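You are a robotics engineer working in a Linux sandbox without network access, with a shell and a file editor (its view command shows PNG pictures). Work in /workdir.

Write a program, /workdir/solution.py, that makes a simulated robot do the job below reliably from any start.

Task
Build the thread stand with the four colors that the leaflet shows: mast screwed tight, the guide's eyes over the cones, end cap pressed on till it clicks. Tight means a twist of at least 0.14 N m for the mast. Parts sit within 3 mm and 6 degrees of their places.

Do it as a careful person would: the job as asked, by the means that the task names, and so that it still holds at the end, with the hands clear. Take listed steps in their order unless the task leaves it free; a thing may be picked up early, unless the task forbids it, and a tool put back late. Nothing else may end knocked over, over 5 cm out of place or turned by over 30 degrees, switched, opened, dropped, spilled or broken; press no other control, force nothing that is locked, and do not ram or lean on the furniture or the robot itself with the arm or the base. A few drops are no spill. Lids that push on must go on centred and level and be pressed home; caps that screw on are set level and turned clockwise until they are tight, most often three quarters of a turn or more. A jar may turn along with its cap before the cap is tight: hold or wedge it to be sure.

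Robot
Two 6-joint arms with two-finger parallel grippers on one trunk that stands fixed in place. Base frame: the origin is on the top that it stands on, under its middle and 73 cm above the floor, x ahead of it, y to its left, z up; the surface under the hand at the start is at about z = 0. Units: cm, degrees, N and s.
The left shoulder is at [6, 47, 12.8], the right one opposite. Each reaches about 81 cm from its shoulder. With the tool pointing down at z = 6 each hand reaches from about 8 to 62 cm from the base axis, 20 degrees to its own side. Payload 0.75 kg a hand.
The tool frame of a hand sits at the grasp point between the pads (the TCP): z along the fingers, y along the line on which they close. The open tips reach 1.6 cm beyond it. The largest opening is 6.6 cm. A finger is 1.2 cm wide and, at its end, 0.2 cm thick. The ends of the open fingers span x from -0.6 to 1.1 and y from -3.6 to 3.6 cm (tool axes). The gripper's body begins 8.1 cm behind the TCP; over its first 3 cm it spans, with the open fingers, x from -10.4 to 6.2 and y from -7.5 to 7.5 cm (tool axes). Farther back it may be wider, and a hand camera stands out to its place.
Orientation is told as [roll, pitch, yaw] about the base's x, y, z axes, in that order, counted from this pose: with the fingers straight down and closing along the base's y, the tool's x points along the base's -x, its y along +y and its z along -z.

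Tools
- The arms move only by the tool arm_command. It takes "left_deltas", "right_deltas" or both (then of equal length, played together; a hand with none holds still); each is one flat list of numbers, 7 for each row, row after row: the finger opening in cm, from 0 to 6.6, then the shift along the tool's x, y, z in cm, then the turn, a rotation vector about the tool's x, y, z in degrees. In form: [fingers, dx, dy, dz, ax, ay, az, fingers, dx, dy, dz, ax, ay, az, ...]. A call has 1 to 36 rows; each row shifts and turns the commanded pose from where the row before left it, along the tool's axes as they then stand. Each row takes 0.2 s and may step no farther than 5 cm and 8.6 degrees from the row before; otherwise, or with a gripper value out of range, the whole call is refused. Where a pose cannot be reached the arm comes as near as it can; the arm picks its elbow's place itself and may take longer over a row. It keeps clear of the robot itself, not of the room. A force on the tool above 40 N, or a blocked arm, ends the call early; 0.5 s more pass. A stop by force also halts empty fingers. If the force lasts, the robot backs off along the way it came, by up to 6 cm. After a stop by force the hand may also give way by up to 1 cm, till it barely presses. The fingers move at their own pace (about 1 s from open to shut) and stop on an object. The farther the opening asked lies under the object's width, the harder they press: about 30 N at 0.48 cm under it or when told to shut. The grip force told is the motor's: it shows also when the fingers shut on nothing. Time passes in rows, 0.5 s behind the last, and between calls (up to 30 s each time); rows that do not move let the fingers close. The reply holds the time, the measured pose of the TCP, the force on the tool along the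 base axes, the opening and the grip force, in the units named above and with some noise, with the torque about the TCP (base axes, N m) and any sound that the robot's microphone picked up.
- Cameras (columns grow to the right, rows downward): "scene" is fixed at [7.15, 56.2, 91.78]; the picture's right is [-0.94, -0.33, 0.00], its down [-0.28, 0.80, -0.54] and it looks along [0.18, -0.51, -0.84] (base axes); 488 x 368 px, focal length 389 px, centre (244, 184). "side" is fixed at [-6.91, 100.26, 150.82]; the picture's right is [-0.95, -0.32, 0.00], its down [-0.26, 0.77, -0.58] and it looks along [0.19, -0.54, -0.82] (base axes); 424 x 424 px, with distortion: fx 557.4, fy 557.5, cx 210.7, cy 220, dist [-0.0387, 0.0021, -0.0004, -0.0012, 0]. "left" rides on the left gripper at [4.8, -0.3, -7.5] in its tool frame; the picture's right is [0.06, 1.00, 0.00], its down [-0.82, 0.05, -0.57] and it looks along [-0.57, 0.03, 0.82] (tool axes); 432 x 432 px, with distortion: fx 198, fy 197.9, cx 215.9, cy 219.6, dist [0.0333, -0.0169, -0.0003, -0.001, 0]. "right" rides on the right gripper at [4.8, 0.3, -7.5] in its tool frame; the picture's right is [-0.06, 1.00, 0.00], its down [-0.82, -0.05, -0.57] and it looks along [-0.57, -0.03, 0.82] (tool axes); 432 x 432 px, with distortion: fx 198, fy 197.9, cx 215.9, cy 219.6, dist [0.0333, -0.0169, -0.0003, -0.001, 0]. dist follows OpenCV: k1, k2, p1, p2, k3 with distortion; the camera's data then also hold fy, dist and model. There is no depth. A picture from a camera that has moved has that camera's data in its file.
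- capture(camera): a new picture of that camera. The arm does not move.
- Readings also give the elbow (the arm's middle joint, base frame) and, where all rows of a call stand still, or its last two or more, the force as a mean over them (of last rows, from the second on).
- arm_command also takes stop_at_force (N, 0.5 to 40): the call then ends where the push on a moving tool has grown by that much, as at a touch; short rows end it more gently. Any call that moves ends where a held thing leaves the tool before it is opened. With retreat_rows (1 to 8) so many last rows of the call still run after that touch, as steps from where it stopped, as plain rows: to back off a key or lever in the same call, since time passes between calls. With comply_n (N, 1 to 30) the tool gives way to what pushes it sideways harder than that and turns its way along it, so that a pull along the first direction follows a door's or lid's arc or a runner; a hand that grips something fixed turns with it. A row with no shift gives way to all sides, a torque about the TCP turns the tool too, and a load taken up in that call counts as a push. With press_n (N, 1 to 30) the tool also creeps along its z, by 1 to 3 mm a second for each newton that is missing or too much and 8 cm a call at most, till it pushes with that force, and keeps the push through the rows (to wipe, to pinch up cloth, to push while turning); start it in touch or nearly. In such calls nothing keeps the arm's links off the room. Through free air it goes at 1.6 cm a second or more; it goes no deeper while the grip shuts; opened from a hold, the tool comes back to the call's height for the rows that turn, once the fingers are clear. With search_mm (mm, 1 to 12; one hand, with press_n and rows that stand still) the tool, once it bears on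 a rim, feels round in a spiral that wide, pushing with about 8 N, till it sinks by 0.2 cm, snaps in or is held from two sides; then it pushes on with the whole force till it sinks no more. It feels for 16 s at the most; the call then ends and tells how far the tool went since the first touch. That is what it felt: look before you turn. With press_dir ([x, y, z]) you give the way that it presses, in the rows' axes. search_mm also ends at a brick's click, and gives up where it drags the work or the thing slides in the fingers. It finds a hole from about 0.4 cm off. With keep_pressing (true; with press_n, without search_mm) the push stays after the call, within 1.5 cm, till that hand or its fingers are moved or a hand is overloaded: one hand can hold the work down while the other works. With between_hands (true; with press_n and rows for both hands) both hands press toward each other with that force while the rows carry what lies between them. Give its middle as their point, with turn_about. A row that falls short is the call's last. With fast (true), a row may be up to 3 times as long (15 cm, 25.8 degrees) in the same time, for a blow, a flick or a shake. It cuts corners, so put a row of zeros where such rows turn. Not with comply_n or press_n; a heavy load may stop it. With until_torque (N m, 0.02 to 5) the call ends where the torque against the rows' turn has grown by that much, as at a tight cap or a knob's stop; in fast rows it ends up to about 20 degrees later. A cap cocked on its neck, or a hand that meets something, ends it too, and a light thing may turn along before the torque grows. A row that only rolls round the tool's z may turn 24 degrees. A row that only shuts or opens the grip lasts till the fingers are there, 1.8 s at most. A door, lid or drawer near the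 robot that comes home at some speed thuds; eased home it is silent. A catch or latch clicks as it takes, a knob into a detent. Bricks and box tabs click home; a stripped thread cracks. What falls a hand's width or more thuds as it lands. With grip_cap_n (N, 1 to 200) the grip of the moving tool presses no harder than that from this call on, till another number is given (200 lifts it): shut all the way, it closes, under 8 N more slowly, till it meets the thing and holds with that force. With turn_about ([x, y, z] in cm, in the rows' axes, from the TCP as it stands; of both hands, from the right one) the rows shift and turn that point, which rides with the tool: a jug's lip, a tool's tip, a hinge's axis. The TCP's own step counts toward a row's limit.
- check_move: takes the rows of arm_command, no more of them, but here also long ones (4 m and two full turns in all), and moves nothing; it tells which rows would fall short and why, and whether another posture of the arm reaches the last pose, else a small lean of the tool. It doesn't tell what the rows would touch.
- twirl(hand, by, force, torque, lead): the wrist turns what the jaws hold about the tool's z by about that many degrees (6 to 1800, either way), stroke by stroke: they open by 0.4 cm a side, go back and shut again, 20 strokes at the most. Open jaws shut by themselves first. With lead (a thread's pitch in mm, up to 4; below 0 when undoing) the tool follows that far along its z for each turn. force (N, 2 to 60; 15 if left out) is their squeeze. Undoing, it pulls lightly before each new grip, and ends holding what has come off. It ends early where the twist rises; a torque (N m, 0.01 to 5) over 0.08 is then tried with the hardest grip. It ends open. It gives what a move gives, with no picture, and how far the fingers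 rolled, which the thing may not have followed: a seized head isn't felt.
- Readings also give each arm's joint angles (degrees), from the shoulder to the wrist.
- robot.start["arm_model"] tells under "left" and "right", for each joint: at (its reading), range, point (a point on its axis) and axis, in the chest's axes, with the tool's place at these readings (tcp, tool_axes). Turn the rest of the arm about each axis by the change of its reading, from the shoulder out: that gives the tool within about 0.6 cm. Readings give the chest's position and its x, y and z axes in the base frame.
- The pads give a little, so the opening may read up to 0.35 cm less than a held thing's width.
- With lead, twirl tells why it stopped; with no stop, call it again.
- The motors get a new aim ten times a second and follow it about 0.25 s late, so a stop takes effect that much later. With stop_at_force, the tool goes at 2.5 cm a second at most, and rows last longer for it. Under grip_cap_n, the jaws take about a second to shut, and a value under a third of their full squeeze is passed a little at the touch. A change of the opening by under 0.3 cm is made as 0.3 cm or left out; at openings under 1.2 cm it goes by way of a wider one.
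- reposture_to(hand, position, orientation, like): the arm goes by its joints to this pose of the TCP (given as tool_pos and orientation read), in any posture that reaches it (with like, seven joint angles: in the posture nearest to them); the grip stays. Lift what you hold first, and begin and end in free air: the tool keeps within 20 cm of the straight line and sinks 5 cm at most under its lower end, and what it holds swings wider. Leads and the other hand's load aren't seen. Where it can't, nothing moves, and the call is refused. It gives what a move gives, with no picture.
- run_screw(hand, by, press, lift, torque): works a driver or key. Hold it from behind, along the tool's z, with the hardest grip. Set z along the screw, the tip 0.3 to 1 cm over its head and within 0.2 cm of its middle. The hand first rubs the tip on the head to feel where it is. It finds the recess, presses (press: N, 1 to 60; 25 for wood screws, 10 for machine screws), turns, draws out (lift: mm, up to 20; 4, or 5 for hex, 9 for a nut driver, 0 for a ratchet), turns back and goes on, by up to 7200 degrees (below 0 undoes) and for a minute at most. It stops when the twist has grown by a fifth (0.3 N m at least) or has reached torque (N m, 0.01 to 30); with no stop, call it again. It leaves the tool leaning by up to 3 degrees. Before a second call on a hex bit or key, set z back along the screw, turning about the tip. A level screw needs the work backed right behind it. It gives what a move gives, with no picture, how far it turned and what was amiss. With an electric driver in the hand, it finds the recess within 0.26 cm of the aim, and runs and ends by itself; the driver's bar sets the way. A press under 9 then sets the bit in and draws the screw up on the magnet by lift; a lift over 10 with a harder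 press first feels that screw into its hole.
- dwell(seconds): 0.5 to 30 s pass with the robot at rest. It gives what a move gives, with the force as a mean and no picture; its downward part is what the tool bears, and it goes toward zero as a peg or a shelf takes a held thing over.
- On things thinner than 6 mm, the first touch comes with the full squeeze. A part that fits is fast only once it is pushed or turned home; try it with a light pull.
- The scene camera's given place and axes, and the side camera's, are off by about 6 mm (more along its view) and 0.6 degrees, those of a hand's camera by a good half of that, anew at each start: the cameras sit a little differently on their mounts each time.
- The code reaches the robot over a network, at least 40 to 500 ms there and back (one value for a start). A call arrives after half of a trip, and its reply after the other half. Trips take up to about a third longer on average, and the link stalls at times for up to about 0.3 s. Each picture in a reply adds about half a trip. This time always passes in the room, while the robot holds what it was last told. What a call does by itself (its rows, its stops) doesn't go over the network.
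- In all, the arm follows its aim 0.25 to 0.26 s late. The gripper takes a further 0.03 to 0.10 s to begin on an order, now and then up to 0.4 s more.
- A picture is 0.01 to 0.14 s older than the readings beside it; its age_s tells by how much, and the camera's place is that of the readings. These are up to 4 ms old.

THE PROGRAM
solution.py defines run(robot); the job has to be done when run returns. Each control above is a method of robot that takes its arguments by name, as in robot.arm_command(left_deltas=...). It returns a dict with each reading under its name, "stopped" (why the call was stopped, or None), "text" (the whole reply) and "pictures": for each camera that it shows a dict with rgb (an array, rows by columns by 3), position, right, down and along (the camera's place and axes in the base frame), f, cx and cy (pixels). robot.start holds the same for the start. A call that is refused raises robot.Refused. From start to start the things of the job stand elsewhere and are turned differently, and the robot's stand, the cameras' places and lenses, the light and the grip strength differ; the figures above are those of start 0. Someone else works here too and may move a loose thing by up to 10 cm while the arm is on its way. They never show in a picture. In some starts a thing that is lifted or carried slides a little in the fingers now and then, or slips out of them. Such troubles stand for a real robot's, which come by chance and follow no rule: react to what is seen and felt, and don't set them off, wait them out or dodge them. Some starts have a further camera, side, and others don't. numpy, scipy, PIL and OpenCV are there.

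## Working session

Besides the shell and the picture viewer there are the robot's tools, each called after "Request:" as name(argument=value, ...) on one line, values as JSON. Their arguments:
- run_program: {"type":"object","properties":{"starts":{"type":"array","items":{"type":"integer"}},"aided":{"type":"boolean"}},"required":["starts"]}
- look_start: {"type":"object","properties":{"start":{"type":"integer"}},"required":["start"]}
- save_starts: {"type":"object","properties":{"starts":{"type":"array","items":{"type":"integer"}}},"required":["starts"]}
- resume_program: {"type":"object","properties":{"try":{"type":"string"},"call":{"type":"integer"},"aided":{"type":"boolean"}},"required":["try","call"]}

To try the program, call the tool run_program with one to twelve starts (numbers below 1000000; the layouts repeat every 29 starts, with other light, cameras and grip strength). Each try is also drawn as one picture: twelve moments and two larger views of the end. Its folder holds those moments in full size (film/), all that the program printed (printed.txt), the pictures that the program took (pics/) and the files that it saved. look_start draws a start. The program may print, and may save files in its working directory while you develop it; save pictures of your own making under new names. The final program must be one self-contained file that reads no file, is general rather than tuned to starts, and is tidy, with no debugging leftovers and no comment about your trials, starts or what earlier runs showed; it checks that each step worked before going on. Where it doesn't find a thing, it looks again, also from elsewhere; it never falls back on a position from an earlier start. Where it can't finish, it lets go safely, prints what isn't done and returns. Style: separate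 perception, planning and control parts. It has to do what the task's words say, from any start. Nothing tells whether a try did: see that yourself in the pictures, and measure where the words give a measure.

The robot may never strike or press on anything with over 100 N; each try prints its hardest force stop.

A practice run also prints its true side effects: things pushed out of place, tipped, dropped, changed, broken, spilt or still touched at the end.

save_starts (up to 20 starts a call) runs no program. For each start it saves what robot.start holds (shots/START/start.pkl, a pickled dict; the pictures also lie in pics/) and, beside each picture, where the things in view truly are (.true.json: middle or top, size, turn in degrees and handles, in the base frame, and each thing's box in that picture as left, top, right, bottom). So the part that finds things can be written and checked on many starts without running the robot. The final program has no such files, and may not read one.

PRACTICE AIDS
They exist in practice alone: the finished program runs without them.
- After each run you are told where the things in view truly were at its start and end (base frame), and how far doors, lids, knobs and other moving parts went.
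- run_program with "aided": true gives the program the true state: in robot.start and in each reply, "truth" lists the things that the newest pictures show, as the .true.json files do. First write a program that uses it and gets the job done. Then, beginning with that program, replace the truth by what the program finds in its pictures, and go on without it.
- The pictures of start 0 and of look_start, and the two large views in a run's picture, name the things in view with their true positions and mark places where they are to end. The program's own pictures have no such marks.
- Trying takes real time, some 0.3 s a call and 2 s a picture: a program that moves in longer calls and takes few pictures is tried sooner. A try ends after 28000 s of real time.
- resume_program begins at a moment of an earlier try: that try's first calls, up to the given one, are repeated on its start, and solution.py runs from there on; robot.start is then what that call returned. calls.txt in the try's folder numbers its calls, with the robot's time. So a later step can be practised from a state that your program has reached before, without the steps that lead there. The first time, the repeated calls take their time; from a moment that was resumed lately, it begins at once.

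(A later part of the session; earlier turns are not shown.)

View /workdir/v/m.png

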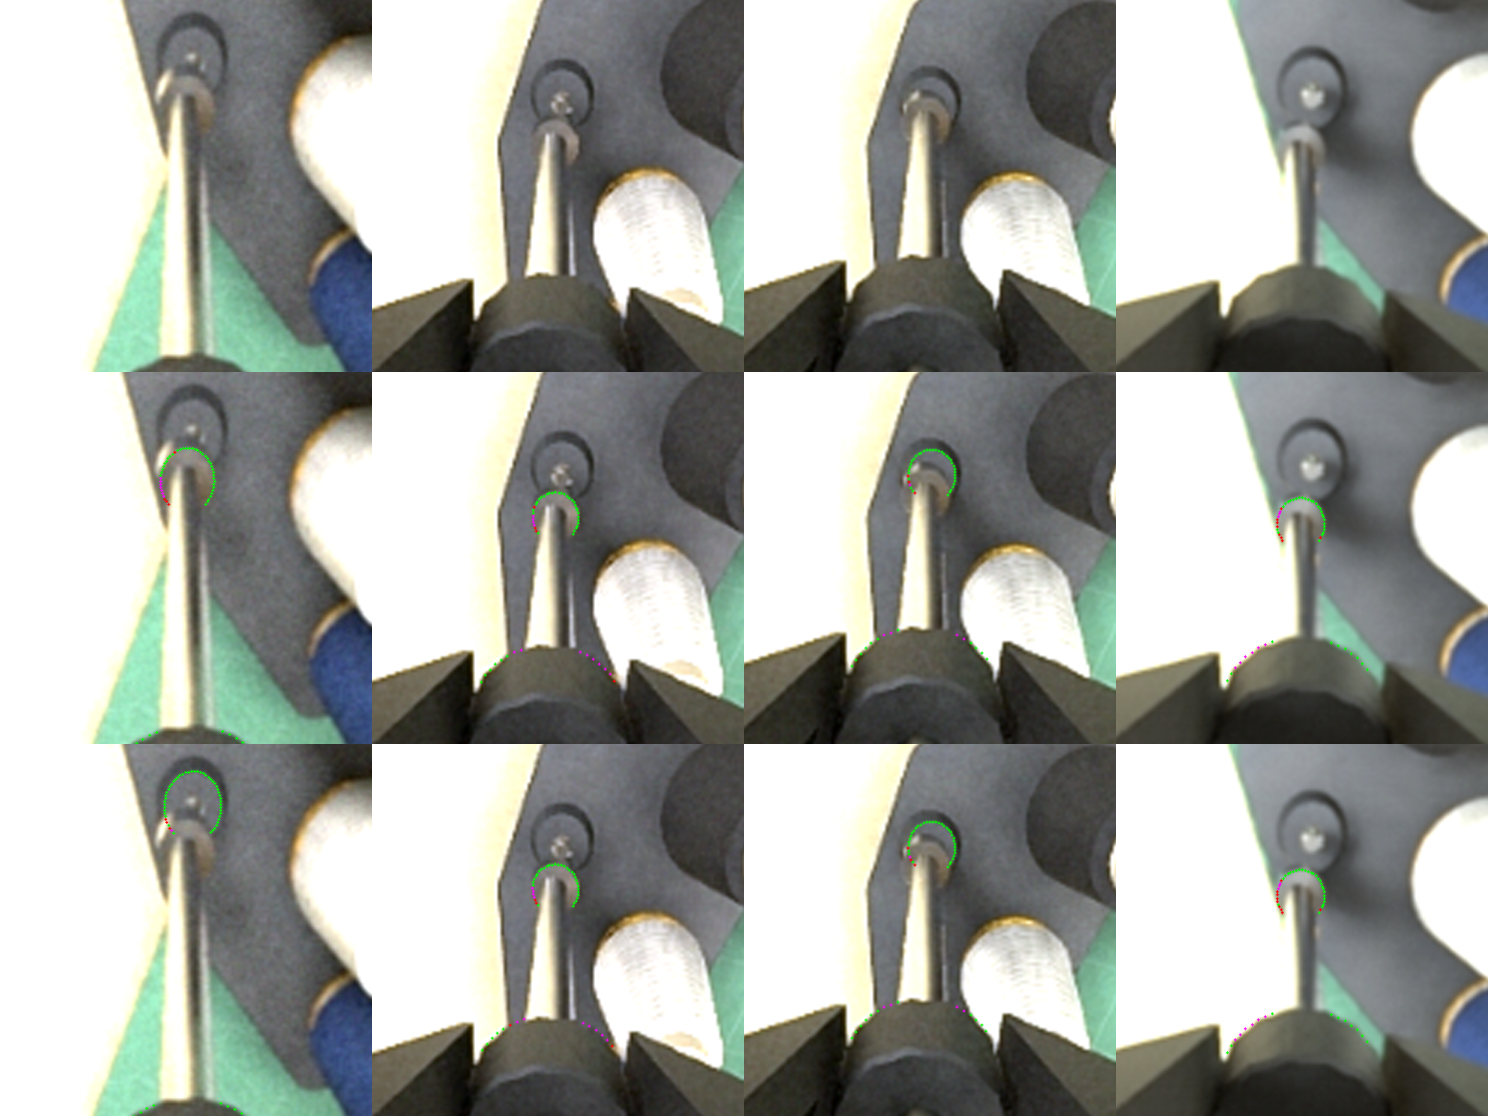

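```bash
cd /workdir && sed -n '/^def tool_pose/,/^$/p' src/10_geometry.py; sed -n '/^class Space/,$p' src/60_space.py | head -90; grep -h "SEATED end cap" runs/03[34]*/note.txt | cut -c16- | tr '\n' ';'
```

```text
def tool_pose(position, yaw, lean=0.0):
    """Fingers down, leaning by `lean` degrees toward the direction `yaw`."""
    return Pose(position, rot(UP * yaw) @ rot([0.0, -lean, 0.0]) @ TOOL_DOWN)

class Space:
    """The room as one arm meets it, with what that arm carries."""

    def __init__(self, room, arm, opening, load=None, ignore=None, extra=()):
        self.arm, self.board, self.load, self.leaflets = arm, room.board, load, room.all(LEAFLET)
        clouds = [part.pose(part.shape.cloud) for part in room.others(ignore) if part.shape is not LEAFLET]
        self.obstacles = np.vstack([TRUNK.cloud[::3], *extra, *clouds])
        self.tall = self.obstacles[self.obstacles[:, 2] > 9]
        self.fingers = finger_shape(round(opening, 1))

    def posture(self, pose):
        """Joint angles for a tool pose, or None where it isn't in easy reach."""
        q = self.arm.solve(pose)
        if q is None or (q < EASY_POSTURE[:, 0]).any() or (q > EASY_POSTURE[:, 1]).any():
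            return None
        return q

    def gap(self, q, low=False):
        """The least distance of arm and load from anything. If `low`, the fingers may skim what is under them."""
        tool, joints = self.arm.place(q)
        body, fingers = tool(HAND_BODY.corners), tool(self.fingers.corners)
        hand = np.vstack([body, fingers])
        local = tool.local(self.obstacles)
        skim = (fingers[:, 2] - ground_height(self.board, fingers)).min()
        beside = local[self.obstacles[:, 2] > fingers[:, 2].min() - 0.1] if low else local
        gaps = [HAND_BODY.distance(local), self.fingers.distance(beside) + 0.6 * low,
                (body[:, 2] - ground_height(self.board, body)).min(), 6.0 if low and skim > 0 else skim,
                flat_distance(tool.p, joints[1]) - 12, ([68, 88] - np.abs(hand[:, :2])).min(),
                segment_distance(self.tall, joints[3], joints[4]) - 4.5,
                segment_distance(self.tall, joints[2], joints[3]) - 3.5,
                segment_distance(self.tall, joints[1], joints[2]) - 3.5]
        if self.load:
            pose = tool @ self.load.pose
            corners = pose(self.load.shape.corners[::4])
            hand = np.vstack([hand, corners])
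            gaps += [self.load.shape.distance(pose.local(self.obstacles)),
                     (corners[:, 2] - ground_height(self.board, corners)).min()]
        return min(gaps + [LEAFLET.distance(leaflet.pose.local(hand)) - 0.5 for leaflet in self.leaflets])

    def backed(self, pose, distance=BACK_OFF):
        """A tool pose drawn back along the fingers, leaning outward as far as it takes to reach it; or None."""
        back = pose @ Pose((0, 0, -distance))
        outward = cross(unit((pose.p - self.arm.chain.shoulder) * [1, 1, 0]), UP)
        options = (back.turned(outward * lean) for lean in range(0, 21, 4))
        return next((option for option in options if self.posture(option) is not None), None)

    def best(self, options, rise, limit=np.inf):
        """Of (cost, tool pose) options to work at and `rise` (a vector) above, the least awkward: (cost, pose)."""
        rated = []
        for cost, pose in options:
            top = self.posture(pose.shifted(rise))
            q = None if top is None else self.posture(pose)
            if q is not None:
                rated.append((cost + max(strain(q), strain(top)), pose, q, top))
        best = (limit, None)
        for cost, pose, q, top in sorted(rated, key=lambda option: option[0]):
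            if cost >= best[0]:
                break
            gap = self.gap(q, low=True)
            back = self.backed(pose) if gap > 0.8 else None
            if back:
                gap = min([gap] + [self.gap(way, low=True) for way in (top, (q + top) / 2, self.posture(back))])
                if gap > 0.8 and cost + max(0, 3 - gap) ** 2 < best[0]:
                    best = (cost + max(0, 3 - gap) ** 2, pose)
        return best if best[1] else (np.inf, None)

    def _lifted(self, q, height):
        """This posture with the hand raised, and drawn in toward the shoulder as far as needed."""
        pose = self.arm.place(q)[0]
        inward = unit((self.arm.chain.shoulder - pose.p) * [1, 1, 0])
        options = (self.posture(pose.raised(height).shifted(inward * back)) for back in range(0, 18, 3))
        return next((found for found in options if found is not None), None)

    def _waypoints(self, start, goal):
        """Postures over both ends and scattered about the way between them."""
        found = [self._lifted(end, height) for end in (start, goal) for height in (4, 8, 13, 19, 26)]
        chance = np.random.default_rng(0)
        for share in np.linspace(0, 1, 90):
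            pose = self.arm.place(start + share * (goal - start))[0]
            if self.load is not None and self.load.shape in (MAST, GUIDE):
                pose = Pose(pose.p, swing((pose @ self.load.pose).axis, UP) @ pose.R)
            found.append(self.posture(pose.shifted(chance.uniform((-18, -18, -2), (18, 18, 14)))))
        return [q for q in found if q is not None]

    def route(self, start, goal, clearance):
        """A short path between two postures that keeps a clearance, less only near its ends; or None."""
        ends = [min(clearance, self.gap(q)) - 0.15 for q in (start, goal)]

        def clear(q):
            ramps = (end + 0.1 * clearance * max(0, joint_distance(at, q) - 5) for end, at in zip(ends, (start, goal)))
p[ 0.01 -0.27  0.06] t0.1/78 y47.8;p[ 0.01 -0.26 -0.05] t0.2/-39 y153.0;p[-0.08 -0.28 -0.05] t0.1/-67 y-175.1;p[ 0.31 -0.06 -0.19] t0.1/93 y163.3;p[ 0.1  -0.1  -0.15] t0.1/145 y15.1;p[ 0.22  0.13 -0.13] t0.1/127 y90.5;p[ 0.12 -0.18 -0.05] t0.3/75 y-149.0;p[ 0.02 -0.02 -0.09] t0.2/142 y7.8;p[-0.12 -0.2  -0.01] t0.2/-98 y174.4;p[-0.01 -0.3   0.01] t0.1/141 y-69.3;p[ 0.02 -0.06 -0.07] t0.3/-92 y143.0;p[-0.08 -0.05 -0.14] t0.1/166 y95.4;p[ 0.06 -0.21 -0.14] t0.0/81 y19.6;
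```

```bash
cd /workdir && wc -l src/*.py && cat src/00_head.py src/10_geometry.py src/20_models.py
```

```text
    14 src/00_head.py
   165 src/10_geometry.py
   157 src/20_models.py
   370 src/30_camera.py
   180 src/40_fit.py
   187 src/50_find.py
   159 src/55_room.py
   147 src/60_space.py
   299 src/65_plan.py
   168 src/70_control.py
   191 src/80_worker.py
   249 src/85_job.py
    18 src/90_run.py
  2304 total
"""Builds the four-cone thread stand that the leaflet shows."""
import functools
import itertools

import cv2
import numpy as np
from scipy import ndimage
from scipy.sparse.csgraph import dijkstra
from scipy.spatial import ConvexHull
from scipy.spatial.transform import Rotation


class Trouble(Exception):
    """A step that did not work out."""
# ======================================================================================
# Geometry
# ======================================================================================
UP = np.array([0.0, 0.0, 1.0])
TOOL_DOWN = np.diag([-1.0, 1.0, -1.0])


def unit(v):
    v = np.asarray(v, float)
    return v / np.maximum(np.linalg.norm(v, axis=-1, keepdims=True), 1e-12)


def cross(a, b):
    return a[..., [1, 2, 0]] * b[..., [2, 0, 1]] - a[..., [2, 0, 1]] * b[..., [1, 2, 0]]


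def rot(vector):
    """Rotation matrix of a rotation vector in degrees."""
    return cv2.Rodrigues(np.radians(np.asarray(vector, float)))[0]


def rotvec(matrix):
    """Rotation vector, in degrees, of a rotation matrix."""
    return np.degrees(Rotation.from_matrix(matrix).as_rotvec())


def angle_between(a, b):
    return float(np.degrees(np.arctan2(np.linalg.norm(cross(a, b)), np.dot(a, b))))


def angle_about(axis, a, b):
    """The signed angle from a to b, seen along an axis."""
    return float(np.degrees(np.arctan2(axis @ cross(a, b), a @ b - (a @ axis) * (b @ axis))))


def swing(a, b):
    """The smallest rotation that takes direction a to direction b."""
    axis = cross(unit(a), unit(b))
    if np.linalg.norm(axis) < 1e-9:
        axis = cross(unit(a), unit([0.6, 0.8, 0.1]))
    return rot(unit(axis) * angle_between(a, b))


def heading(v):
    return float(np.degrees(np.arctan2(v[1], v[0])))


def wrap(angle):
    return (angle + 180.0) % 360.0 - 180.0


def flat_distance(a, b):
    return float(np.hypot(a[0] - b[0], a[1] - b[1]))


class Pose:
    """A rigid transform: position p (cm) and axes R (columns)."""

    def __init__(self, p=(0.0, 0.0, 0.0), R=None):
        self.p = np.array(p, float)
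        self.R = np.eye(3) if R is None else np.array(R, float)

    def __matmul__(self, other):
        return Pose(self.p + self.R @ other.p, self.R @ other.R)

    def __call__(self, points):
        return np.asarray(points, float) @ self.R.T + self.p

    def inverse(self):
        return Pose(-self.R.T @ self.p, self.R.T)

    def local(self, points):
        return (np.asarray(points, float) - self.p) @ self.R

    def shifted(self, shift):
        return Pose(self.p + shift, self.R)

    def raised(self, height):
        return Pose(self.p + UP * height, self.R)

    def turned(self, vector, about=None):
        """Turned by a rotation vector (base axes) about a point, by default its own."""
        about = self.p if about is None else about
        turn = rot(vector)
        return Pose(about + turn @ (self.p - about), turn @ self.R)

    def toward(self, other, share):
        return Pose(self.p + share * (other.p - self.p), self.R @ rot(share * rotvec(self.R.T @ other.R)))

    @property
    def axis(self):
        return self.R[:, 2]

    @property
    def tilt(self):
        return angle_between(self.axis, UP)

    @property
    def yaw(self):
        return heading(self.R[:, 0])


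def flat_pose(x, y, z, yaw=0.0):
    return Pose((x, y, z), rot(UP * yaw))


def tool_pose(position, yaw, lean=0.0):
    """Fingers down, leaning by `lean` degrees toward the direction `yaw`."""
    return Pose(position, rot(UP * yaw) @ rot([0.0, -lean, 0.0]) @ TOOL_DOWN)


class Chain:
    """Kinematics of one arm in the frame of its readings."""
    JOINTS = [0, 1, 3, 4, 5, 6]

    def __init__(self, start, hand):
        model = start["arm_model"][hand]
        chest = Pose(start["chest position"], np.array(start["chest axes"]).T)
        self.home = np.array(model["at"])[self.JOINTS]
        self.limits = np.array(model["range"])[self.JOINTS]
        self.points = chest(np.array(model["point"])[self.JOINTS])
        self.axes = unit(np.array(model["axis"])[self.JOINTS] @ chest.R.T)
        u, _, vt = np.linalg.svd(np.array(model["tool_axes"]).T)
        self.tool = chest @ Pose(model["tcp"], u @ vt)
        self.shoulder = self.points[1]
        self.wrist = self.tool.local(self.points[4])

    @staticmethod
    def screws(axes, points, angles):
        """The motion made by turning about each axis in turn, and the axes as it leaves them."""
        R, p = np.eye(3), np.zeros(3)
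        new_axes, new_points = np.empty((6, 3)), np.empty((6, 3))
        for j in range(6):
            new_axes[j], new_points[j] = R @ axes[j], R @ points[j] + p
            turn = rot(axes[j] * angles[j])
            p, R = p + R @ (points[j] - turn @ points[j]), R @ turn
        return Pose(p, R), new_axes, new_points

    def forward(self, q):
        motion, axes, points = self.screws(self.axes, self.points, q - self.home)
        return motion @ self.tool, axes, points

    def inverse(self, pose):
        """Joint angles for a tool pose (elbow up, wrist not flipped), or None if it is too far."""
        waist, lift, bend, twist, pitch, roll = self.axes
        upper, fore = self.points[2] - self.shoulder, self.points[4] - self.points[2]
        goal = pose(self.wrist) - self.shoulder
        cosine = (goal @ goal - upper @ upper - fore @ fore) / (2 * np.sqrt((upper @ upper) * (fore @ fore)))
        if abs(cosine) >= 1:
            return None
        turn = np.zeros(6)
        bent, pitched = angle_about(bend, upper, fore), angle_about(pitch, twist, roll)
        turn[0] = angle_about(waist, upper + fore, goal)
        turn[2] = np.sign(bent) * np.degrees(np.arccos(cosine)) - bent
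        turn[1] = angle_about(lift, upper + rot(bend * turn[2]) @ fore, rot(-waist * turn[0]) @ goal)
        rest = (rot(waist * turn[0]) @ rot(lift * turn[1]) @ rot(bend * turn[2])).T @ pose.R @ self.tool.R.T
        turn[4] = np.sign(pitched) * angle_between(twist, rest @ roll) - pitched
        turn[3] = angle_about(twist, rot(pitch * turn[4]) @ roll, rest @ roll)
        turn[5] = angle_about(roll, pitch, (rot(twist * turn[3]) @ rot(pitch * turn[4])).T @ rest @ pitch)
        return wrap(self.home + turn)

    @staticmethod
    def jacobian(axes, points, point):
        """Turn (degrees) and shift (cm) of a point on the tool for a degree of each joint."""
        return np.vstack([axes.T, np.radians(cross(axes, point - points)).T])
# ======================================================================================
# What the parts and the hands look like (cm, each in its own frame, z up from its foot)
# ======================================================================================
def ring(radius, z, x=0.0, y=0.0, count=40):
    angles = np.arange(count) * 2 * np.pi / count
    return np.stack([x + radius * np.cos(angles), y + radius * np.sin(angles), np.full(count, z)], 1)


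def lathe(*profile, x=0.0, y=0.0):
    """Points of a convex body of revolution, from (radius, z) pairs."""
    return np.vstack([ring(radius, z, x, y) for radius, z in profile])


def block(xs, ys, zs):
    return np.array(list(itertools.product(xs, ys, zs)), float)


def surface(pieces):
    """Points spread over convex pieces, under a centimetre apart."""
    points = []
    for piece in pieces:
        for triangle in piece[ConvexHull(piece).simplices]:
            n = int(np.ptp(triangle, axis=0).max() / 0.5) + 1
            a, b = np.triu_indices(n + 1)
            points.append(np.stack([a, b - a, n - b], 1) @ triangle / n)
    points = np.vstack(points)
    return points[np.unique(np.round(points / 0.8), axis=0, return_index=True)[1]]


class Shape:
    """Convex pieces whose outline shows in some materials, and holes (rim, the way it faces).
    `plain` pieces have no colour of their own, at most telling `rims`; `shiny` ones show part of their
    outline; `bulk` only takes up room. `rests` are the tilts at which the thing can lie on level ground."""

    def __init__(self, name, pieces, materials=(), holes=(), plain=(), rims=(), shiny=(), bulk=(), rests=(0,), spins=False):
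        self.name, self.pieces, self.materials, self.plain = name, list(pieces), tuple(materials), [*plain, *shiny]
        self.holes, self.rims, self.shiny, self.rests, self.spins = list(holes), list(rims), list(shiny), rests, spins
        self.solids = self.pieces + self.plain + list(bulk)
        self.corners = np.vstack(self.solids)
        self.middle = (self.corners.min(0) + self.corners.max(0)) / 2

    def faces(self):
        return [np.unique(ConvexHull(piece).equations.round(3), axis=0) for piece in self.solids]

    def cloud(self):
        return surface(self.solids)

    def skin(self):
        """Points on the coloured surface."""
        return surface(self.pieces)

    def distances(self, points, coloured=False):
        """For each point, a lower bound of its distance; negative inside."""
        faces = self.faces[:len(self.pieces)] if coloured else self.faces
        return np.min([(face[:, :3] @ points.T + face[:, 3:]).max(0) for face in faces], axis=0)

    def distance(self, points):
        """The least of these distances, up to 6 cm."""
        near = ((points > self.corners.min(0) - 6) & (points < self.corners.max(0) + 6)).all(1)
        return self.distances(points[near]).min(initial=6.0)


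FINGER_SECTIONS = [(1.6, -0.65, 0.65, 0.25), (-1.5, -0.95, 1.2, 1.3), (-4.5, -1.5, 1.9, 2.8), (-8.1, -2.0, 2.4, 4.2)]
FULL_OPENING = 6.6


@functools.lru_cache(maxsize=None)
def finger_shape(opening):
    """The two fingers and their carriages in the tool's frame."""
    blade = np.vstack([block((x0, x1), (0.0, thick), (z,)) for z, x0, x1, thick in FINGER_SECTIONS])
    carriage = block((-1.0, 2.95), (1.3, 3.1), (-8.1, -5.0))
    return Shape("fingers", [(piece + [0, opening / 2, 0]) * [1, side, 1] for piece in (blade, carriage) for side in (-1, 1)])


HAND_BODY = Shape("hand", [block((-3.5, 3.5), (-7.5, 7.5), (-12.5, -8.1)),
                           block((-10.5, 0.0), (-2.8, 2.8), (-14.0, -8.1)),
                           block((0.0, 6.3), (-2.5, 2.5), (-11.0, -7.0)),
                           block((-3.8, 3.8), (-3.8, 3.8), (-23.0, -12.0))])
TRUNK = Shape("trunk", [lathe((6.0, 0.0), (6.0, 4.0)), lathe((4.0, 4.0), (3.0, 13.0), (1.0, 40.0))])

PLATE_TOP = 1.5
PINS = np.array([(u, -2.55, PLATE_TOP) for u in (-11.25, -3.75, 3.75, 11.25)])
PIN_LENGTH = 6.3
BOSS = np.array([0.0, 3.75, 2.5])
STUD_LENGTH = 1.7
PLATE_CORNERS = [(13.65, -4.55), (13.65, -0.05), (2.73, 4.52)]
PLATE = np.vstack([lathe((1.35, 0.5), (1.35, PLATE_TOP), x=side * x, y=y) for x, y in PLATE_CORNERS for side in (-1, 1)])
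BASE = Shape("base", [PLATE, lathe((1.3, PLATE_TOP), (1.3, BOSS[2]), y=BOSS[1])], ("slate", "black"),
             plain=[lathe((0.4, BOSS[2]), (0.4, BOSS[2] + STUD_LENGTH), y=BOSS[1])],
             shiny=[lathe((0.29, 0.0), (0.29, PIN_LENGTH - 0.25), (0.2, PIN_LENGTH)) + pin for pin in PINS],
             bulk=[block((-12, 12), (-4, 0), (0, 0.5))])

HOLDER_FLANGE = 0.4
HOLDER = Shape("cone holder", [lathe((2.64, 0.0), (2.64, HOLDER_FLANGE)),
                               lathe((2.05, HOLDER_FLANGE), (1.63, 3.55), (1.37, 4.1))],
               ("yellow",), [(ring(0.32, 4.1), UP), (ring(0.32, 0.0), -UP)], rests=(0, 108, 180), spins=True)

THREAD_COLOURS = ("blue", "white", "black", "beige", "red")
CONES = {colour: Shape(colour + " cone", [lathe((2.8, 1.03), (1.86, 9.8))], (colour,), [(ring(0.69, 11.0), UP)],
                       plain=[lathe((2.3, 0.0), (2.2, 1.03)), lathe((1.31, 9.8), (1.19, 11.0))],
                       rests=(0, 96), spins=True) for colour in THREAD_COLOURS}

COLLAR = (18.25, 19.95)
MAST_LENGTH = 22.5
MAST_STARTED, MAST_SEATED = 0.84, 0.3  # its foot over the boss, at the thread's start and end
MAST = Shape("mast", [lathe((1.25, COLLAR[0]), (1.25, COLLAR[1]))], ("black", "slate"),
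             plain=[lathe((0.9, 0.0), (0.9, 1.9)), lathe((0.45, 1.9), (0.45, COLLAR[0])),
                    lathe((0.4, COLLAR[1]), (0.4, MAST_LENGTH))],
             rims=[(ring(0.9, 1.9), UP), (ring(1.27, COLLAR[1] - 0.02), UP)], spins=True)
PEG_BLOCK_TOP = 1.6
PEG_BLOCK = Shape("peg block", [block((-3.0, 3.0), (-3.0, 3.0), (PEG_BLOCK_TOP - 0.01, PEG_BLOCK_TOP))], ("beige",),
                  bulk=[block((-3.0, 3.0), (-3.0, 3.0), (0.0, PEG_BLOCK_TOP))])

HUB_HEIGHT = 1.4
GUIDE = Shape("thread guide",
              [block((-1.3, 1.3), (-1.3, 1.3), (0.0, HUB_HEIGHT)), block((-0.6, 0.6), (-4.9, 0.0), (0.1, 1.3)),
               np.vstack([block((-11.95, 11.95), (-5.4, -4.4), (0.1, 1.3)), block((-11.95, 11.95), (-5.3, -4.5), (0.0, 1.4))])],
              ("white", "slate"), [(ring(0.46, HUB_HEIGHT), UP)],
              plain=[lathe((0.7, 1.1), (0.7, 1.3), x=x, y=y - BOSS[1]) for x, y, _ in PINS])

CAP_HEIGHT = 2.0
CAP = Shape("end cap", [lathe((1.1, 0.0), (1.1, 1.65), (0.75, 1.86), (0.2, CAP_HEIGHT))], ("black", "slate"),
            rests=(0, 90, 180), spins=True)


def on_leaflet(spots, lift=0.0):
    """Points of the leaning sheet, from (right, up) places on it."""
    right, up = np.moveaxis(np.asarray(spots, float), -1, 0)
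    return np.stack([0.5 * up - lift, -right, 0.866 * up], -1)


# The leaflet is known by its two dark drawings of the base. Each cone is drawn in its step and
# in the finished stand, in the order of PINS; bare paper lies beside each drawing.
LEAFLET_PLATES = [[(1.33, 1.85), (1.33, 5.6), (8.3, 8.53), (11.78, 8.53), (18.7, 5.6), (18.7, 1.85)],
                  [(-19.63, 22.0), (-18.9, 23.1), (-13.85, 23.15), (-10.66, 21.83), (-10.66, 21.1), (-11.3, 20.46)]]
LEAFLET = Shape("leaflet", [np.vstack([on_leaflet(plate), on_leaflet(plate, 0.02)]) for plate in LEAFLET_PLATES],
                ("black", "slate"),
                bulk=[np.vstack([block((0.0, 19.8), (-21, 21), (0.0,)), on_leaflet([(-21, 30.6), (21, 30.6)])])])
LEAFLET_CONES = [[(1.99, 24.05), (-12.87, 4.7)], [(3.97, 23.76), (-11.05, 4.4)],
                 [(16.12, 24.05), (-9.24, 4.07)], [(18.2, 23.65), (-7.48, 3.8)]]
LEAFLET_PAPER = [[(6.5, 24.0), (-15.0, 5.0)], [(6.5, 24.0), (-11.5, 7.2)],
                 [(13.0, 25.8), (-7.5, 7.0)], [(13.0, 25.8), (-5.0, 4.5)]]


class Part:
    """A thing in the room: its shape, where it is believed to be and, once fitted, its seat on the base."""

    def __init__(self, shape, pose):
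        self.shape, self.pose, self.seat = shape, pose, None
        self.doubted = self.screwed = False

    @property
    def middle(self):
        return self.pose(self.shape.middle)
```

```bash
cd /workdir && cat src/55_room.py src/85_job.py
```

```text
# ======================================================================================
# Perception: keeping track of the room
# ======================================================================================
INVENTORY = {LEAFLET: 1, BASE: 1, PEG_BLOCK: 1, MAST: 1,
             **{CONES[colour]: 1 for colour in ("red", "beige", "blue", "black", "white")},
             HOLDER: 4, GUIDE: 1, CAP: 1}
WIDE_SEARCH = (12, 8, 5, 3, 2)


def contrast(view, shape, pose):
    """How much more of a shape's materials shows just inside its outline than just outside."""
    points, normals = contour(view, [pose(piece) for piece in shape.pieces], finger_hulls(view), spacing=8)
    across = view.project(points)[:, None] + normals[:, None] * np.array([[-12], [-6], [6], [12]])
    return np.sum(sample(view.share(*shape.materials), across) @ [1, 1, -1, -1]) / (len(points) + 5)


def likely_slips(view, shape, prior, pads):
    """The poses into which a held part has most likely slid or pivoted."""
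    (along, closing), sinks = view.tool.R.T[:2], np.arange(-1.0, 4.6, 0.5)
    if shape is MAST:
        return ([prior.shifted(-prior.axis * sink) for sink in sinks]
                + [prior.turned(closing * pivot, pads) for pivot in range(-30, 31, 2)])
    poses = [prior.shifted(along * side - prior.axis * sink).turned(closing * pivot, pads)
             for pivot in range(-100, 101, 10) for sink in sinks for side in (-1, -0.5, 0, 0.5, 1)]
    return sorted(poses, key=lambda pose: -contrast(view, shape, pose))[:20]


def leanings(shape, pose):
    """A pose and, for the mast, those into which it tips on its foot while it is not screwed on."""
    leans = np.vstack([ring(lean, 0.0, count=int(2.2 * lean)) for lean in (3, 6, 9, 12)]) if shape is MAST else []
    return [pose] + [pose.turned(lean) for lean in leans]


def better_fit(near, far):
    """A fit found near the last pose, unless one of those found farther off is plainly better."""
    best = max(far, key=lambda fit: fit.support)
    return best if best.holds(0.68, 20) and best.support > near.support + 3 + 0.1 * near.count else near


def fit_load(view, load, others):
    """Finds a held part in the hand's picture; it may have slid or pivoted between the pads."""
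    def fitted(prior, **options):
        spread = (3, 3, 0.01 if load.shape is MAST else 3, 0.25, 0.25, 0.4)
        return fit_pose([view], load.shape, prior, spread, others, pivot=prior.local(pads), **options)

    prior, pads = view.tool @ load.pose, view.tool([0, 0, 1.1])
    starts = [prior] + [prior.turned(turn, pads) for turn in ring(1.0, 0.0, count=4) if load.shape is MAST]
    fit = best_fit(fitted(prior, start=start) for start in starts)
    if fit.share < 0.75 or load.shape is MAST:  # its dark collar may seem to fit where it has slid away
        fit = better_fit(fit, [fitted(slip, reaches=WIDE_SEARCH) for slip in likely_slips(view, load.shape, prior, pads)])
    if fit.holds(0.45, 20):
        load.pose = view.tool.inverse() @ fit.pose
    view.carried = [Part(load.shape, view.tool @ load.pose)]
    return fit.holds(0.45, 20)


class Room:
    """The board and the parts that lie about or are fitted to the base."""

    def __init__(self, calibration):
        self.calibration, self.parts = calibration, []
        self.feet = [chain.shoulder for chain in calibration.chains.values()]

    @property
    def board(self):
        return self.calibration.board

    def all(self, shape):
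        return [part for part in self.parts if part.shape is shape]

    def one(self, shape):
        for part in self.all(shape):
            return part
        raise Trouble(f"the {shape.name} is not in sight")

    def others(self, part):
        return [other for other in self.parts if other is not part]

    def place(self, part, pose):
        part.pose = pose
        base = self.one(BASE)
        if part.seat:
            part.seat = base.pose.inverse() @ pose
        for other in self.parts:
            if other.seat:
                other.pose = base.pose @ other.seat

    def refit(self, part, views):
        """Follows a part in new views, first taking it that it rests as it did; tells whether it is there."""
        others = self.others(part)
        level = lies_level(part.shape, part.pose, self.board)
        tilt, height = (0.05, 0.03) if level else {BASE: (0.1, 0.05), GUIDE: (5.0, 0.2)}.get(part.shape, (1.0, 0.2))
        yaw = 0.05 if part.shape.spins and part.pose.tilt < 3 else 5
        prior = flat_pose(*part.pose.p, part.pose.yaw) if level and part.pose.tilt < 3 else part.pose
        fit = fit_pose(views, part.shape, prior, (tilt, tilt, yaw, 1, 1, height), others)
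        if not fit.holds(0.8, 15):
            fit = better_fit(fit, [fit_pose(views, part.shape, prior, (tilt, tilt, 2 * yaw, 1.5, 1.5, height), others, WIDE_SEARCH)])
        if not fit.holds(0.7 if part.shape is BASE else 0.8, 15) and not part.screwed:
            tilt = 3 if part.shape in (BASE, MAST) else 6
            fit = better_fit(fit, [fit_pose(views, part.shape, start, (tilt, tilt, 2 * yaw, 1.5, 1.5, 0.5), others, WIDE_SEARCH)
                                   for start in leanings(part.shape, part.pose)])
        there = fit.holds(0.7, 50) if part.screwed else fit.holds(0.8, 15) or fit.holds()
        if there:
            self.place(part, fit.pose)
        return there

    def check(self, view):
        """Raises Trouble if a loose part that should show in a view is gone."""
        for part in self.parts:
            if part.seat or part.doubted or part.shape in (LEAFLET, MAST) or np.linalg.norm(part.middle - view.pose.p) > 32:
                continue
            points = part.pose(part.shape.skin)
            seen = ~hidden(view, points, blockers(view, self.others(part), part.middle))
            if seen.mean() > 0.6 and sample(view.share(*part.shape.materials), view.project(points[seen])).mean() < 0.12:
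                part.doubted = True
                raise Trouble(f"a {part.shape.name} is no longer where it was")

    def _confirm(self, part, views):
        near = [view for view in nearest_views(views, part.middle, 7) if np.linalg.norm(view.pose.p - part.middle) < 50]
        return part.seat or part.shape is LEAFLET or len(near) < 2 or self.refit(part, near)

    def _find_on_pin(self, views, shape, poses):
        """Adds a part that sits on a pin, in about one of these poses."""
        if any(flat_distance(part.pose.p, poses[0].p) < 2.5 for part in self.all(shape)):
            return
        views, spread = nearest_views(views, poses[0](shape.pieces[0].mean(0)), 7), (3, 3, 2, 0.15, 0.15, 0.4)
        fit = best_fit(fit_pose(views, shape, pose, spread, self.parts, WIDE_SEARCH[1:])
                       for station in poses for pose in leanings(shape, station))
        if fit.holds(0.6):
            self.parts.append(Part(shape, fit.pose))

    def _find_base(self, chart):
        fitted = [part for part in self.parts if part.seat]
        self.parts = [part for part in self.parts if not part.seat]
        self.parts += [Part(BASE, fit.pose) for fit in find_parts(chart, self, BASE, 1)] + fitted
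        if fitted:
            self.place(self.one(BASE), self.one(BASE).pose)

    def take_stock(self, views, held=(), step=None):
        """Keeps the parts that the views bear out and searches them for the rest. The part of the
        step that is under way may be on its pin."""
        def missing(shape):
            return INVENTORY[shape] - len(self.all(shape)) - held.count(shape)

        self.parts = [part for part in self.parts if self._confirm(part, views)]
        middle = self.board.p[1]
        chart = MaterialMap(views, (8, middle - 62), (72, middle + 62))
        for shape in INVENTORY:
            if step and shape is step.shape and missing(shape):
                self._find_on_pin(views, shape, step.stations(self.one(BASE).pose))
            if not missing(shape):
                continue
            if shape is BASE:
                self._find_base(chart)
            elif shape is MAST:
                for block in self.all(PEG_BLOCK):
                    self._find_on_pin(views, MAST, [block.pose.raised(PEG_BLOCK_TOP)])
            else:
                self.parts += [Part(shape, fit.pose) for fit in find_parts(chart, self, shape, missing(shape))]
# ======================================================================================
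# Control: the assembly
# ======================================================================================
TIGHT = 0.27  # N m as read at the wrist, with its friction; the mast needs 0.14
FEELING_STEP = 0.22
ALIGNED = 1.6  # degrees between the guide's bar and the row of cones


def has_slid(before, after):
    """Whether two poses of a held part differ by more than their measuring does."""
    change = before.inverse() @ after
    return abs(change.p[2]) > 0.4 or change.tilt > 6


class Assembler(Worker):
    """Fits the parts to the base."""

    def aim(self, arm, step):
        """Looks at the load and at what it goes onto: its pose on the seat, as this arm reckons places."""
        room, hover, view, support = self.room, arm.pose, self.look(arm), self.room.one(step.support)
        for turn, shift in enumerate(peeks(self.space(arm), view, support)):
            if turn or shift.any():
                self.slide(arm, hover, hover.shifted(shift))
                view = self.look(arm)
            if step.support is not BASE:
                room.refit(room.one(BASE), [view])
            if room.refit(support, [view]):
                break
        else:
            raise Trouble(f"the {step.support.name} is not where it was")
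        seat = Pose(support.pose(step.on_support), room.one(BASE).pose.R)
        seat, held = arm.pose @ view.tool.inverse() @ seat, arm.pose @ arm.load.pose
        return Pose(seat.p, swing(held.axis, seat.axis) @ held.R) if step.shape.spins else seat

    def feel(self, arm, top, up, play):
        """Lowers the load in small steps, keeping its foot centred, past the tool pose `top` at which it
        meets its pin. Returns whether it went on, and how far off centre it was when it last went freely."""
        foot, q = arm.load.pose.p, arm.solve(top)
        if q is None:
            raise Trouble("the pin is out of reach")
        down = arm.steer(q, foot) @ -up
        self.hands.follow({arm: np.array([arm.q, q - HOVER * down, q - 1.0 * down])}, 1.0)
        lag, pauses, miss = 0.0, 5, arm.pose(foot) - top(foot)
        while lag < (0.25 if miss @ up < 0.12 else 0.7) and miss @ up > -0.5:
            height, side = miss @ up, miss - up * (miss @ up)
            if lag < 0.1 or height > 0.12:
                offset = side
            pause = pauses > 0 and np.linalg.norm(side) > 0.65 * play and 0.02 < height < 0.4
            pauses, step = pauses - pause, 0.0 if pause else FEELING_STEP
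            self.hands.nudge(arm, -side - up * step, foot)
            miss = arm.pose(foot) - top(foot)
            sunk = height - miss @ up
            lag = 0.0 if sunk > 0.6 * FEELING_STEP else max(0.0, lag + 0.73 * step - sunk)
        return miss @ up <= -0.5, offset

    def lower(self, arm, seat):
        """Takes a load that has gone onto its pin down to its seat; tells whether it got there."""
        before = arm.load.pose
        self.look(arm)
        if arm.load.doubted or has_slid(before, arm.load.pose):
            return False
        side = seat.local(arm.pose(before.p))[:2]
        self.slide(arm, seat @ Pose((*side, -0.3)) @ before.inverse(), speed=0.9, free=False)
        return seat.local(arm.pose(before.p))[2] < 0.8

    def press(self, arm, down):
        """Presses the load home with a growing force; tells whether it clicked."""
        q = arm.q
        for force in range(3, 34, 3):
            if self.clicked():
                break
            self.hands.send({arm: arm.rows([q + arm.bend(q, down * force)]) + arm.still(2)})
        return self.clicked()

    def clicked(self):
        return "snap" in self.hands.heard or "click" in self.hands.heard

    def start_thread(self, arm):
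        """Turns the mast that has just been set on its stud, so that the thread holds it upright."""
        mast = arm.pose @ arm.load.pose
        tools = strokes(Space(self.room, arm, arm.opening), mast.shifted(-0.15 * mast.axis), arm.load.pose.inverse())[0]
        if len(tools) > 1:
            self.hands.follow({arm: np.array([arm.solve(tool) for tool in tools[:17]])}, 3.0, free=False, until_torque=0.1)

    def insert(self, arm, step, tool):
        """Puts the load on its seat, feeling round for the pin if it misses, unless it slides in the fingers."""
        handling, up, planned = step.handling, self.room.one(BASE).pose.axis, arm.load.pose
        high = tool.shifted(up * (handling.entry + 2 * HOVER))
        self.travel(arm, high if self.space(arm).posture(high) is not None else high.shifted(-up * HOVER))
        search, self.hands.heard = Search(handling.play), ""
        for _ in range(20):
            seat, aimed = self.aim(arm, step), search.likeliest()
            if arm.load.doubted or has_slid(planned, arm.load.pose):
                return
            top = (seat @ arm.load.pose.inverse()).shifted(aimed + up * handling.entry)
            on, offset = self.feel(arm, top, up, handling.play)
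            if on and self.lower(arm, seat) and (step.shape is not CAP or self.press(arm, -up)):
                break
            search.missed(aimed + offset)
            self.slide(arm, arm.pose.shifted(up * (HOVER + (top.p - arm.pose.p) @ up)), speed=1.0)
        else:
            raise Trouble(f"the {step.shape.name} does not go onto its pin")
        if step.shape is MAST:
            self.start_thread(arm)
        base = self.room.one(BASE)
        view = self.release(arm, Pose(self.room.one(step.support).pose(step.on_support), seat.R))
        self.room.refit(base, [view])

    def seated(self, step):
        """Whether the step's part is on its seat; from then on it moves with the base."""
        base = self.room.one(BASE).pose
        for part in self.room.all(step.shape):
            if step.accepts(base, part.pose) and (step.shape is not CAP or self.clicked()):
                part.seat = base.inverse() @ part.pose
                return True
        return False

    def fit(self, step):
        """Brings a part to its seat, from wherever it lies or is held."""
        for _ in range(8):
            if self.seated(step):
                return
            if not any(arm.load for arm in self.arms):
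                if step.shape is CAP:
                    self.inspect(self.room.one(CAP))
                planner = Planner(self.room, self.arms, step)
                part, *how = planner.grasp()
                self.pick(part, *how, planner.lift(part.pose))
            for arm in [arm for arm in self.arms if arm.load]:
                self.park(self.hands.other(arm))
                planner, hold = Planner(self.room, self.arms, step), held(arm.load, arm.width)
                tool, final = (planner.aside(arm, hold), False) if arm.load.doubted else planner.destination(arm, hold)
                if final:
                    self.insert(arm, step, tool)
                else:
                    self.put_down(arm, tool)
        raise Trouble(f"the {step.shape.name} does not sit right")

    def tighten(self, arm, path):
        """Turns on in small steps with the hardest grip; tells whether the mast got tight."""
        twists = []
        for q in joint_steps(path, 2)[1:]:
            self.hands.send({arm: arm.rows([q]) + arm.still(2)})
            twists.append(-arm.torque @ arm.pose.axis)
            if twists[-1] >= TIGHT or sum(twist > 0.7 * TIGHT for twist in twists) >= 4:
                return True
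            if len(twists) >= 8 and max(twists[-3:]) < 0.1:
                break
        return False

    def screw(self):
        """Turns the mast home stroke by stroke with a light grip, then tight with a hard one."""
        room, hands = self.room, self.hands
        mast, base = room.one(MAST), room.one(BASE)
        arm, hold = screwing_plan(room, self.arms, mast)
        self.park(hands.other(arm))
        arm.grip, space = hold.wide, Space(room, arm, hold.wide, ignore=mast)
        tools = stroke(space, mast.pose, hold.pose)
        self.travel(arm, space.backed(tools[len(tools) // 2]))
        view = self.look(arm)
        if not (room.refit(base, [view]) and room.refit(mast, [view])):
            raise Trouble("the mast is not where it was")
        axis = arm.pose @ view.tool.inverse() @ thread_axis(base.pose, mast.pose)
        tools = stroke(space, axis, hold.pose)
        path = np.array([arm.solve(tool) for tool in tools])
        at, turned, snug, tight = len(tools) // 2, 0, False, False
        self.slide(arm, tools[at])
        while not tight and turned < 9 * 360:
            hands.follow({arm: np.vstack([arm.q, path[at::-1]])}, 4.2)
            self.settle(arm, tools[0], 0.12)
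            hands.set_grip(arm, 0, grip_cap_n=200 if snug else 12)
            if abs(arm.opening - hold.width) > 0.7:
                raise Trouble("the fingers did not close on the mast as they should")
            own = path - path[0] + arm.q
            if snug:
                tight = snug = self.tighten(arm, own)
            else:
                snug = hands.follow({arm: own}, 4.2, free=False, until_torque=0.1)
            at = int(joint_distance(path, arm.q).argmin())
            turned += 10 * at
            hands.relax(arm)
            hands.set_grip(arm, hold.wide, grip_cap_n=200)
            arm.resume()
        self.back_off(arm)
        room.place(mast, base.pose @ Pose(BOSS + UP * MAST_SEATED))
        view = self.look(arm)
        if not (room.refit(base, [view]) and room.refit(mast, [view]) and tight):
            raise Trouble("the mast does not get tight")

    def align_guide(self):
        """Checks that the guide's eyes are over the cones. If not, the fingers shut where its bar should be."""
        room, hands = self.room, self.hands
        guide, base = room.one(GUIDE), room.one(BASE)
        arm, hold = bar_plan(room, self.arms, guide)
        self.park(hands.other(arm))
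        arm.grip = hold.wide
        self.travel(arm, self.space(arm).backed(guide.pose @ hold.pose))
        for tolerance in (ALIGNED, ALIGNED, ALIGNED, 2 * ALIGNED):
            view = self.look(arm)
            room.refit(base, [view])
            if not room.refit(guide, [view]):
                raise Trouble("the thread guide is not where it was")
            if abs(guide.seat.yaw) < tolerance:
                return
            tool = arm.pose @ view.tool.inverse() @ guide.pose @ flat_pose(0, 0, 0, -guide.seat.yaw) @ hold.pose
            self.slide(arm, tool)
            self.settle(arm, tool, 0.1)
            hands.set_grip(arm, 0, grip_cap_n=8)
            hands.set_grip(arm, hold.wide, grip_cap_n=200)
            self.back_off(arm)
        raise Trouble("the guide's eyes are not over the cones")

    def do(self, step):
        self.fit(step)
        if step.shape is MAST:
            self.screw()
        elif step.shape is CAP:
            self.align_guide()

    def read_leaflet(self):
        """Surveys the table until all parts are found and the leaflet's colours are plain."""
        views = self.first_survey()
        for turn in range(1, 5):
            leaflets = self.room.all(LEAFLET)
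            colours = read_colours(views, leaflets[0].pose, self.room.parts) if leaflets else None
            if colours and (turn > 2 or all(len(self.room.all(shape)) >= count for shape, count in INVENTORY.items())):
                return colours
            views = views + self.survey(turn)
        raise Trouble("the leaflet can't be read")

    def persist(self, step, troubles):
        """Does a step; after trouble it looks over the table and takes the step up from what it sees."""
        for attempt in range(6):
            try:
                if attempt:
                    self.recover()
                    self.survey(attempt - 1, step)
                return self.do(step)
            except troubles as trouble:
                print(f"{step.shape.name}: {trouble}")
        raise Trouble(f"gave up on the {step.shape.name}")

    def clear_hands(self, step):
        """Sets down what is still held for a step, and parks both arms."""
        self.recover()
        for arm in [arm for arm in self.arms if arm.load]:
            self.put_down(arm, Planner(self.room, self.arms, step).aside(arm, held(arm.load, arm.width)))
        for arm in sorted(self.arms, key=lambda arm: abs(arm.pose.p[1])):
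            self.park(arm)
```

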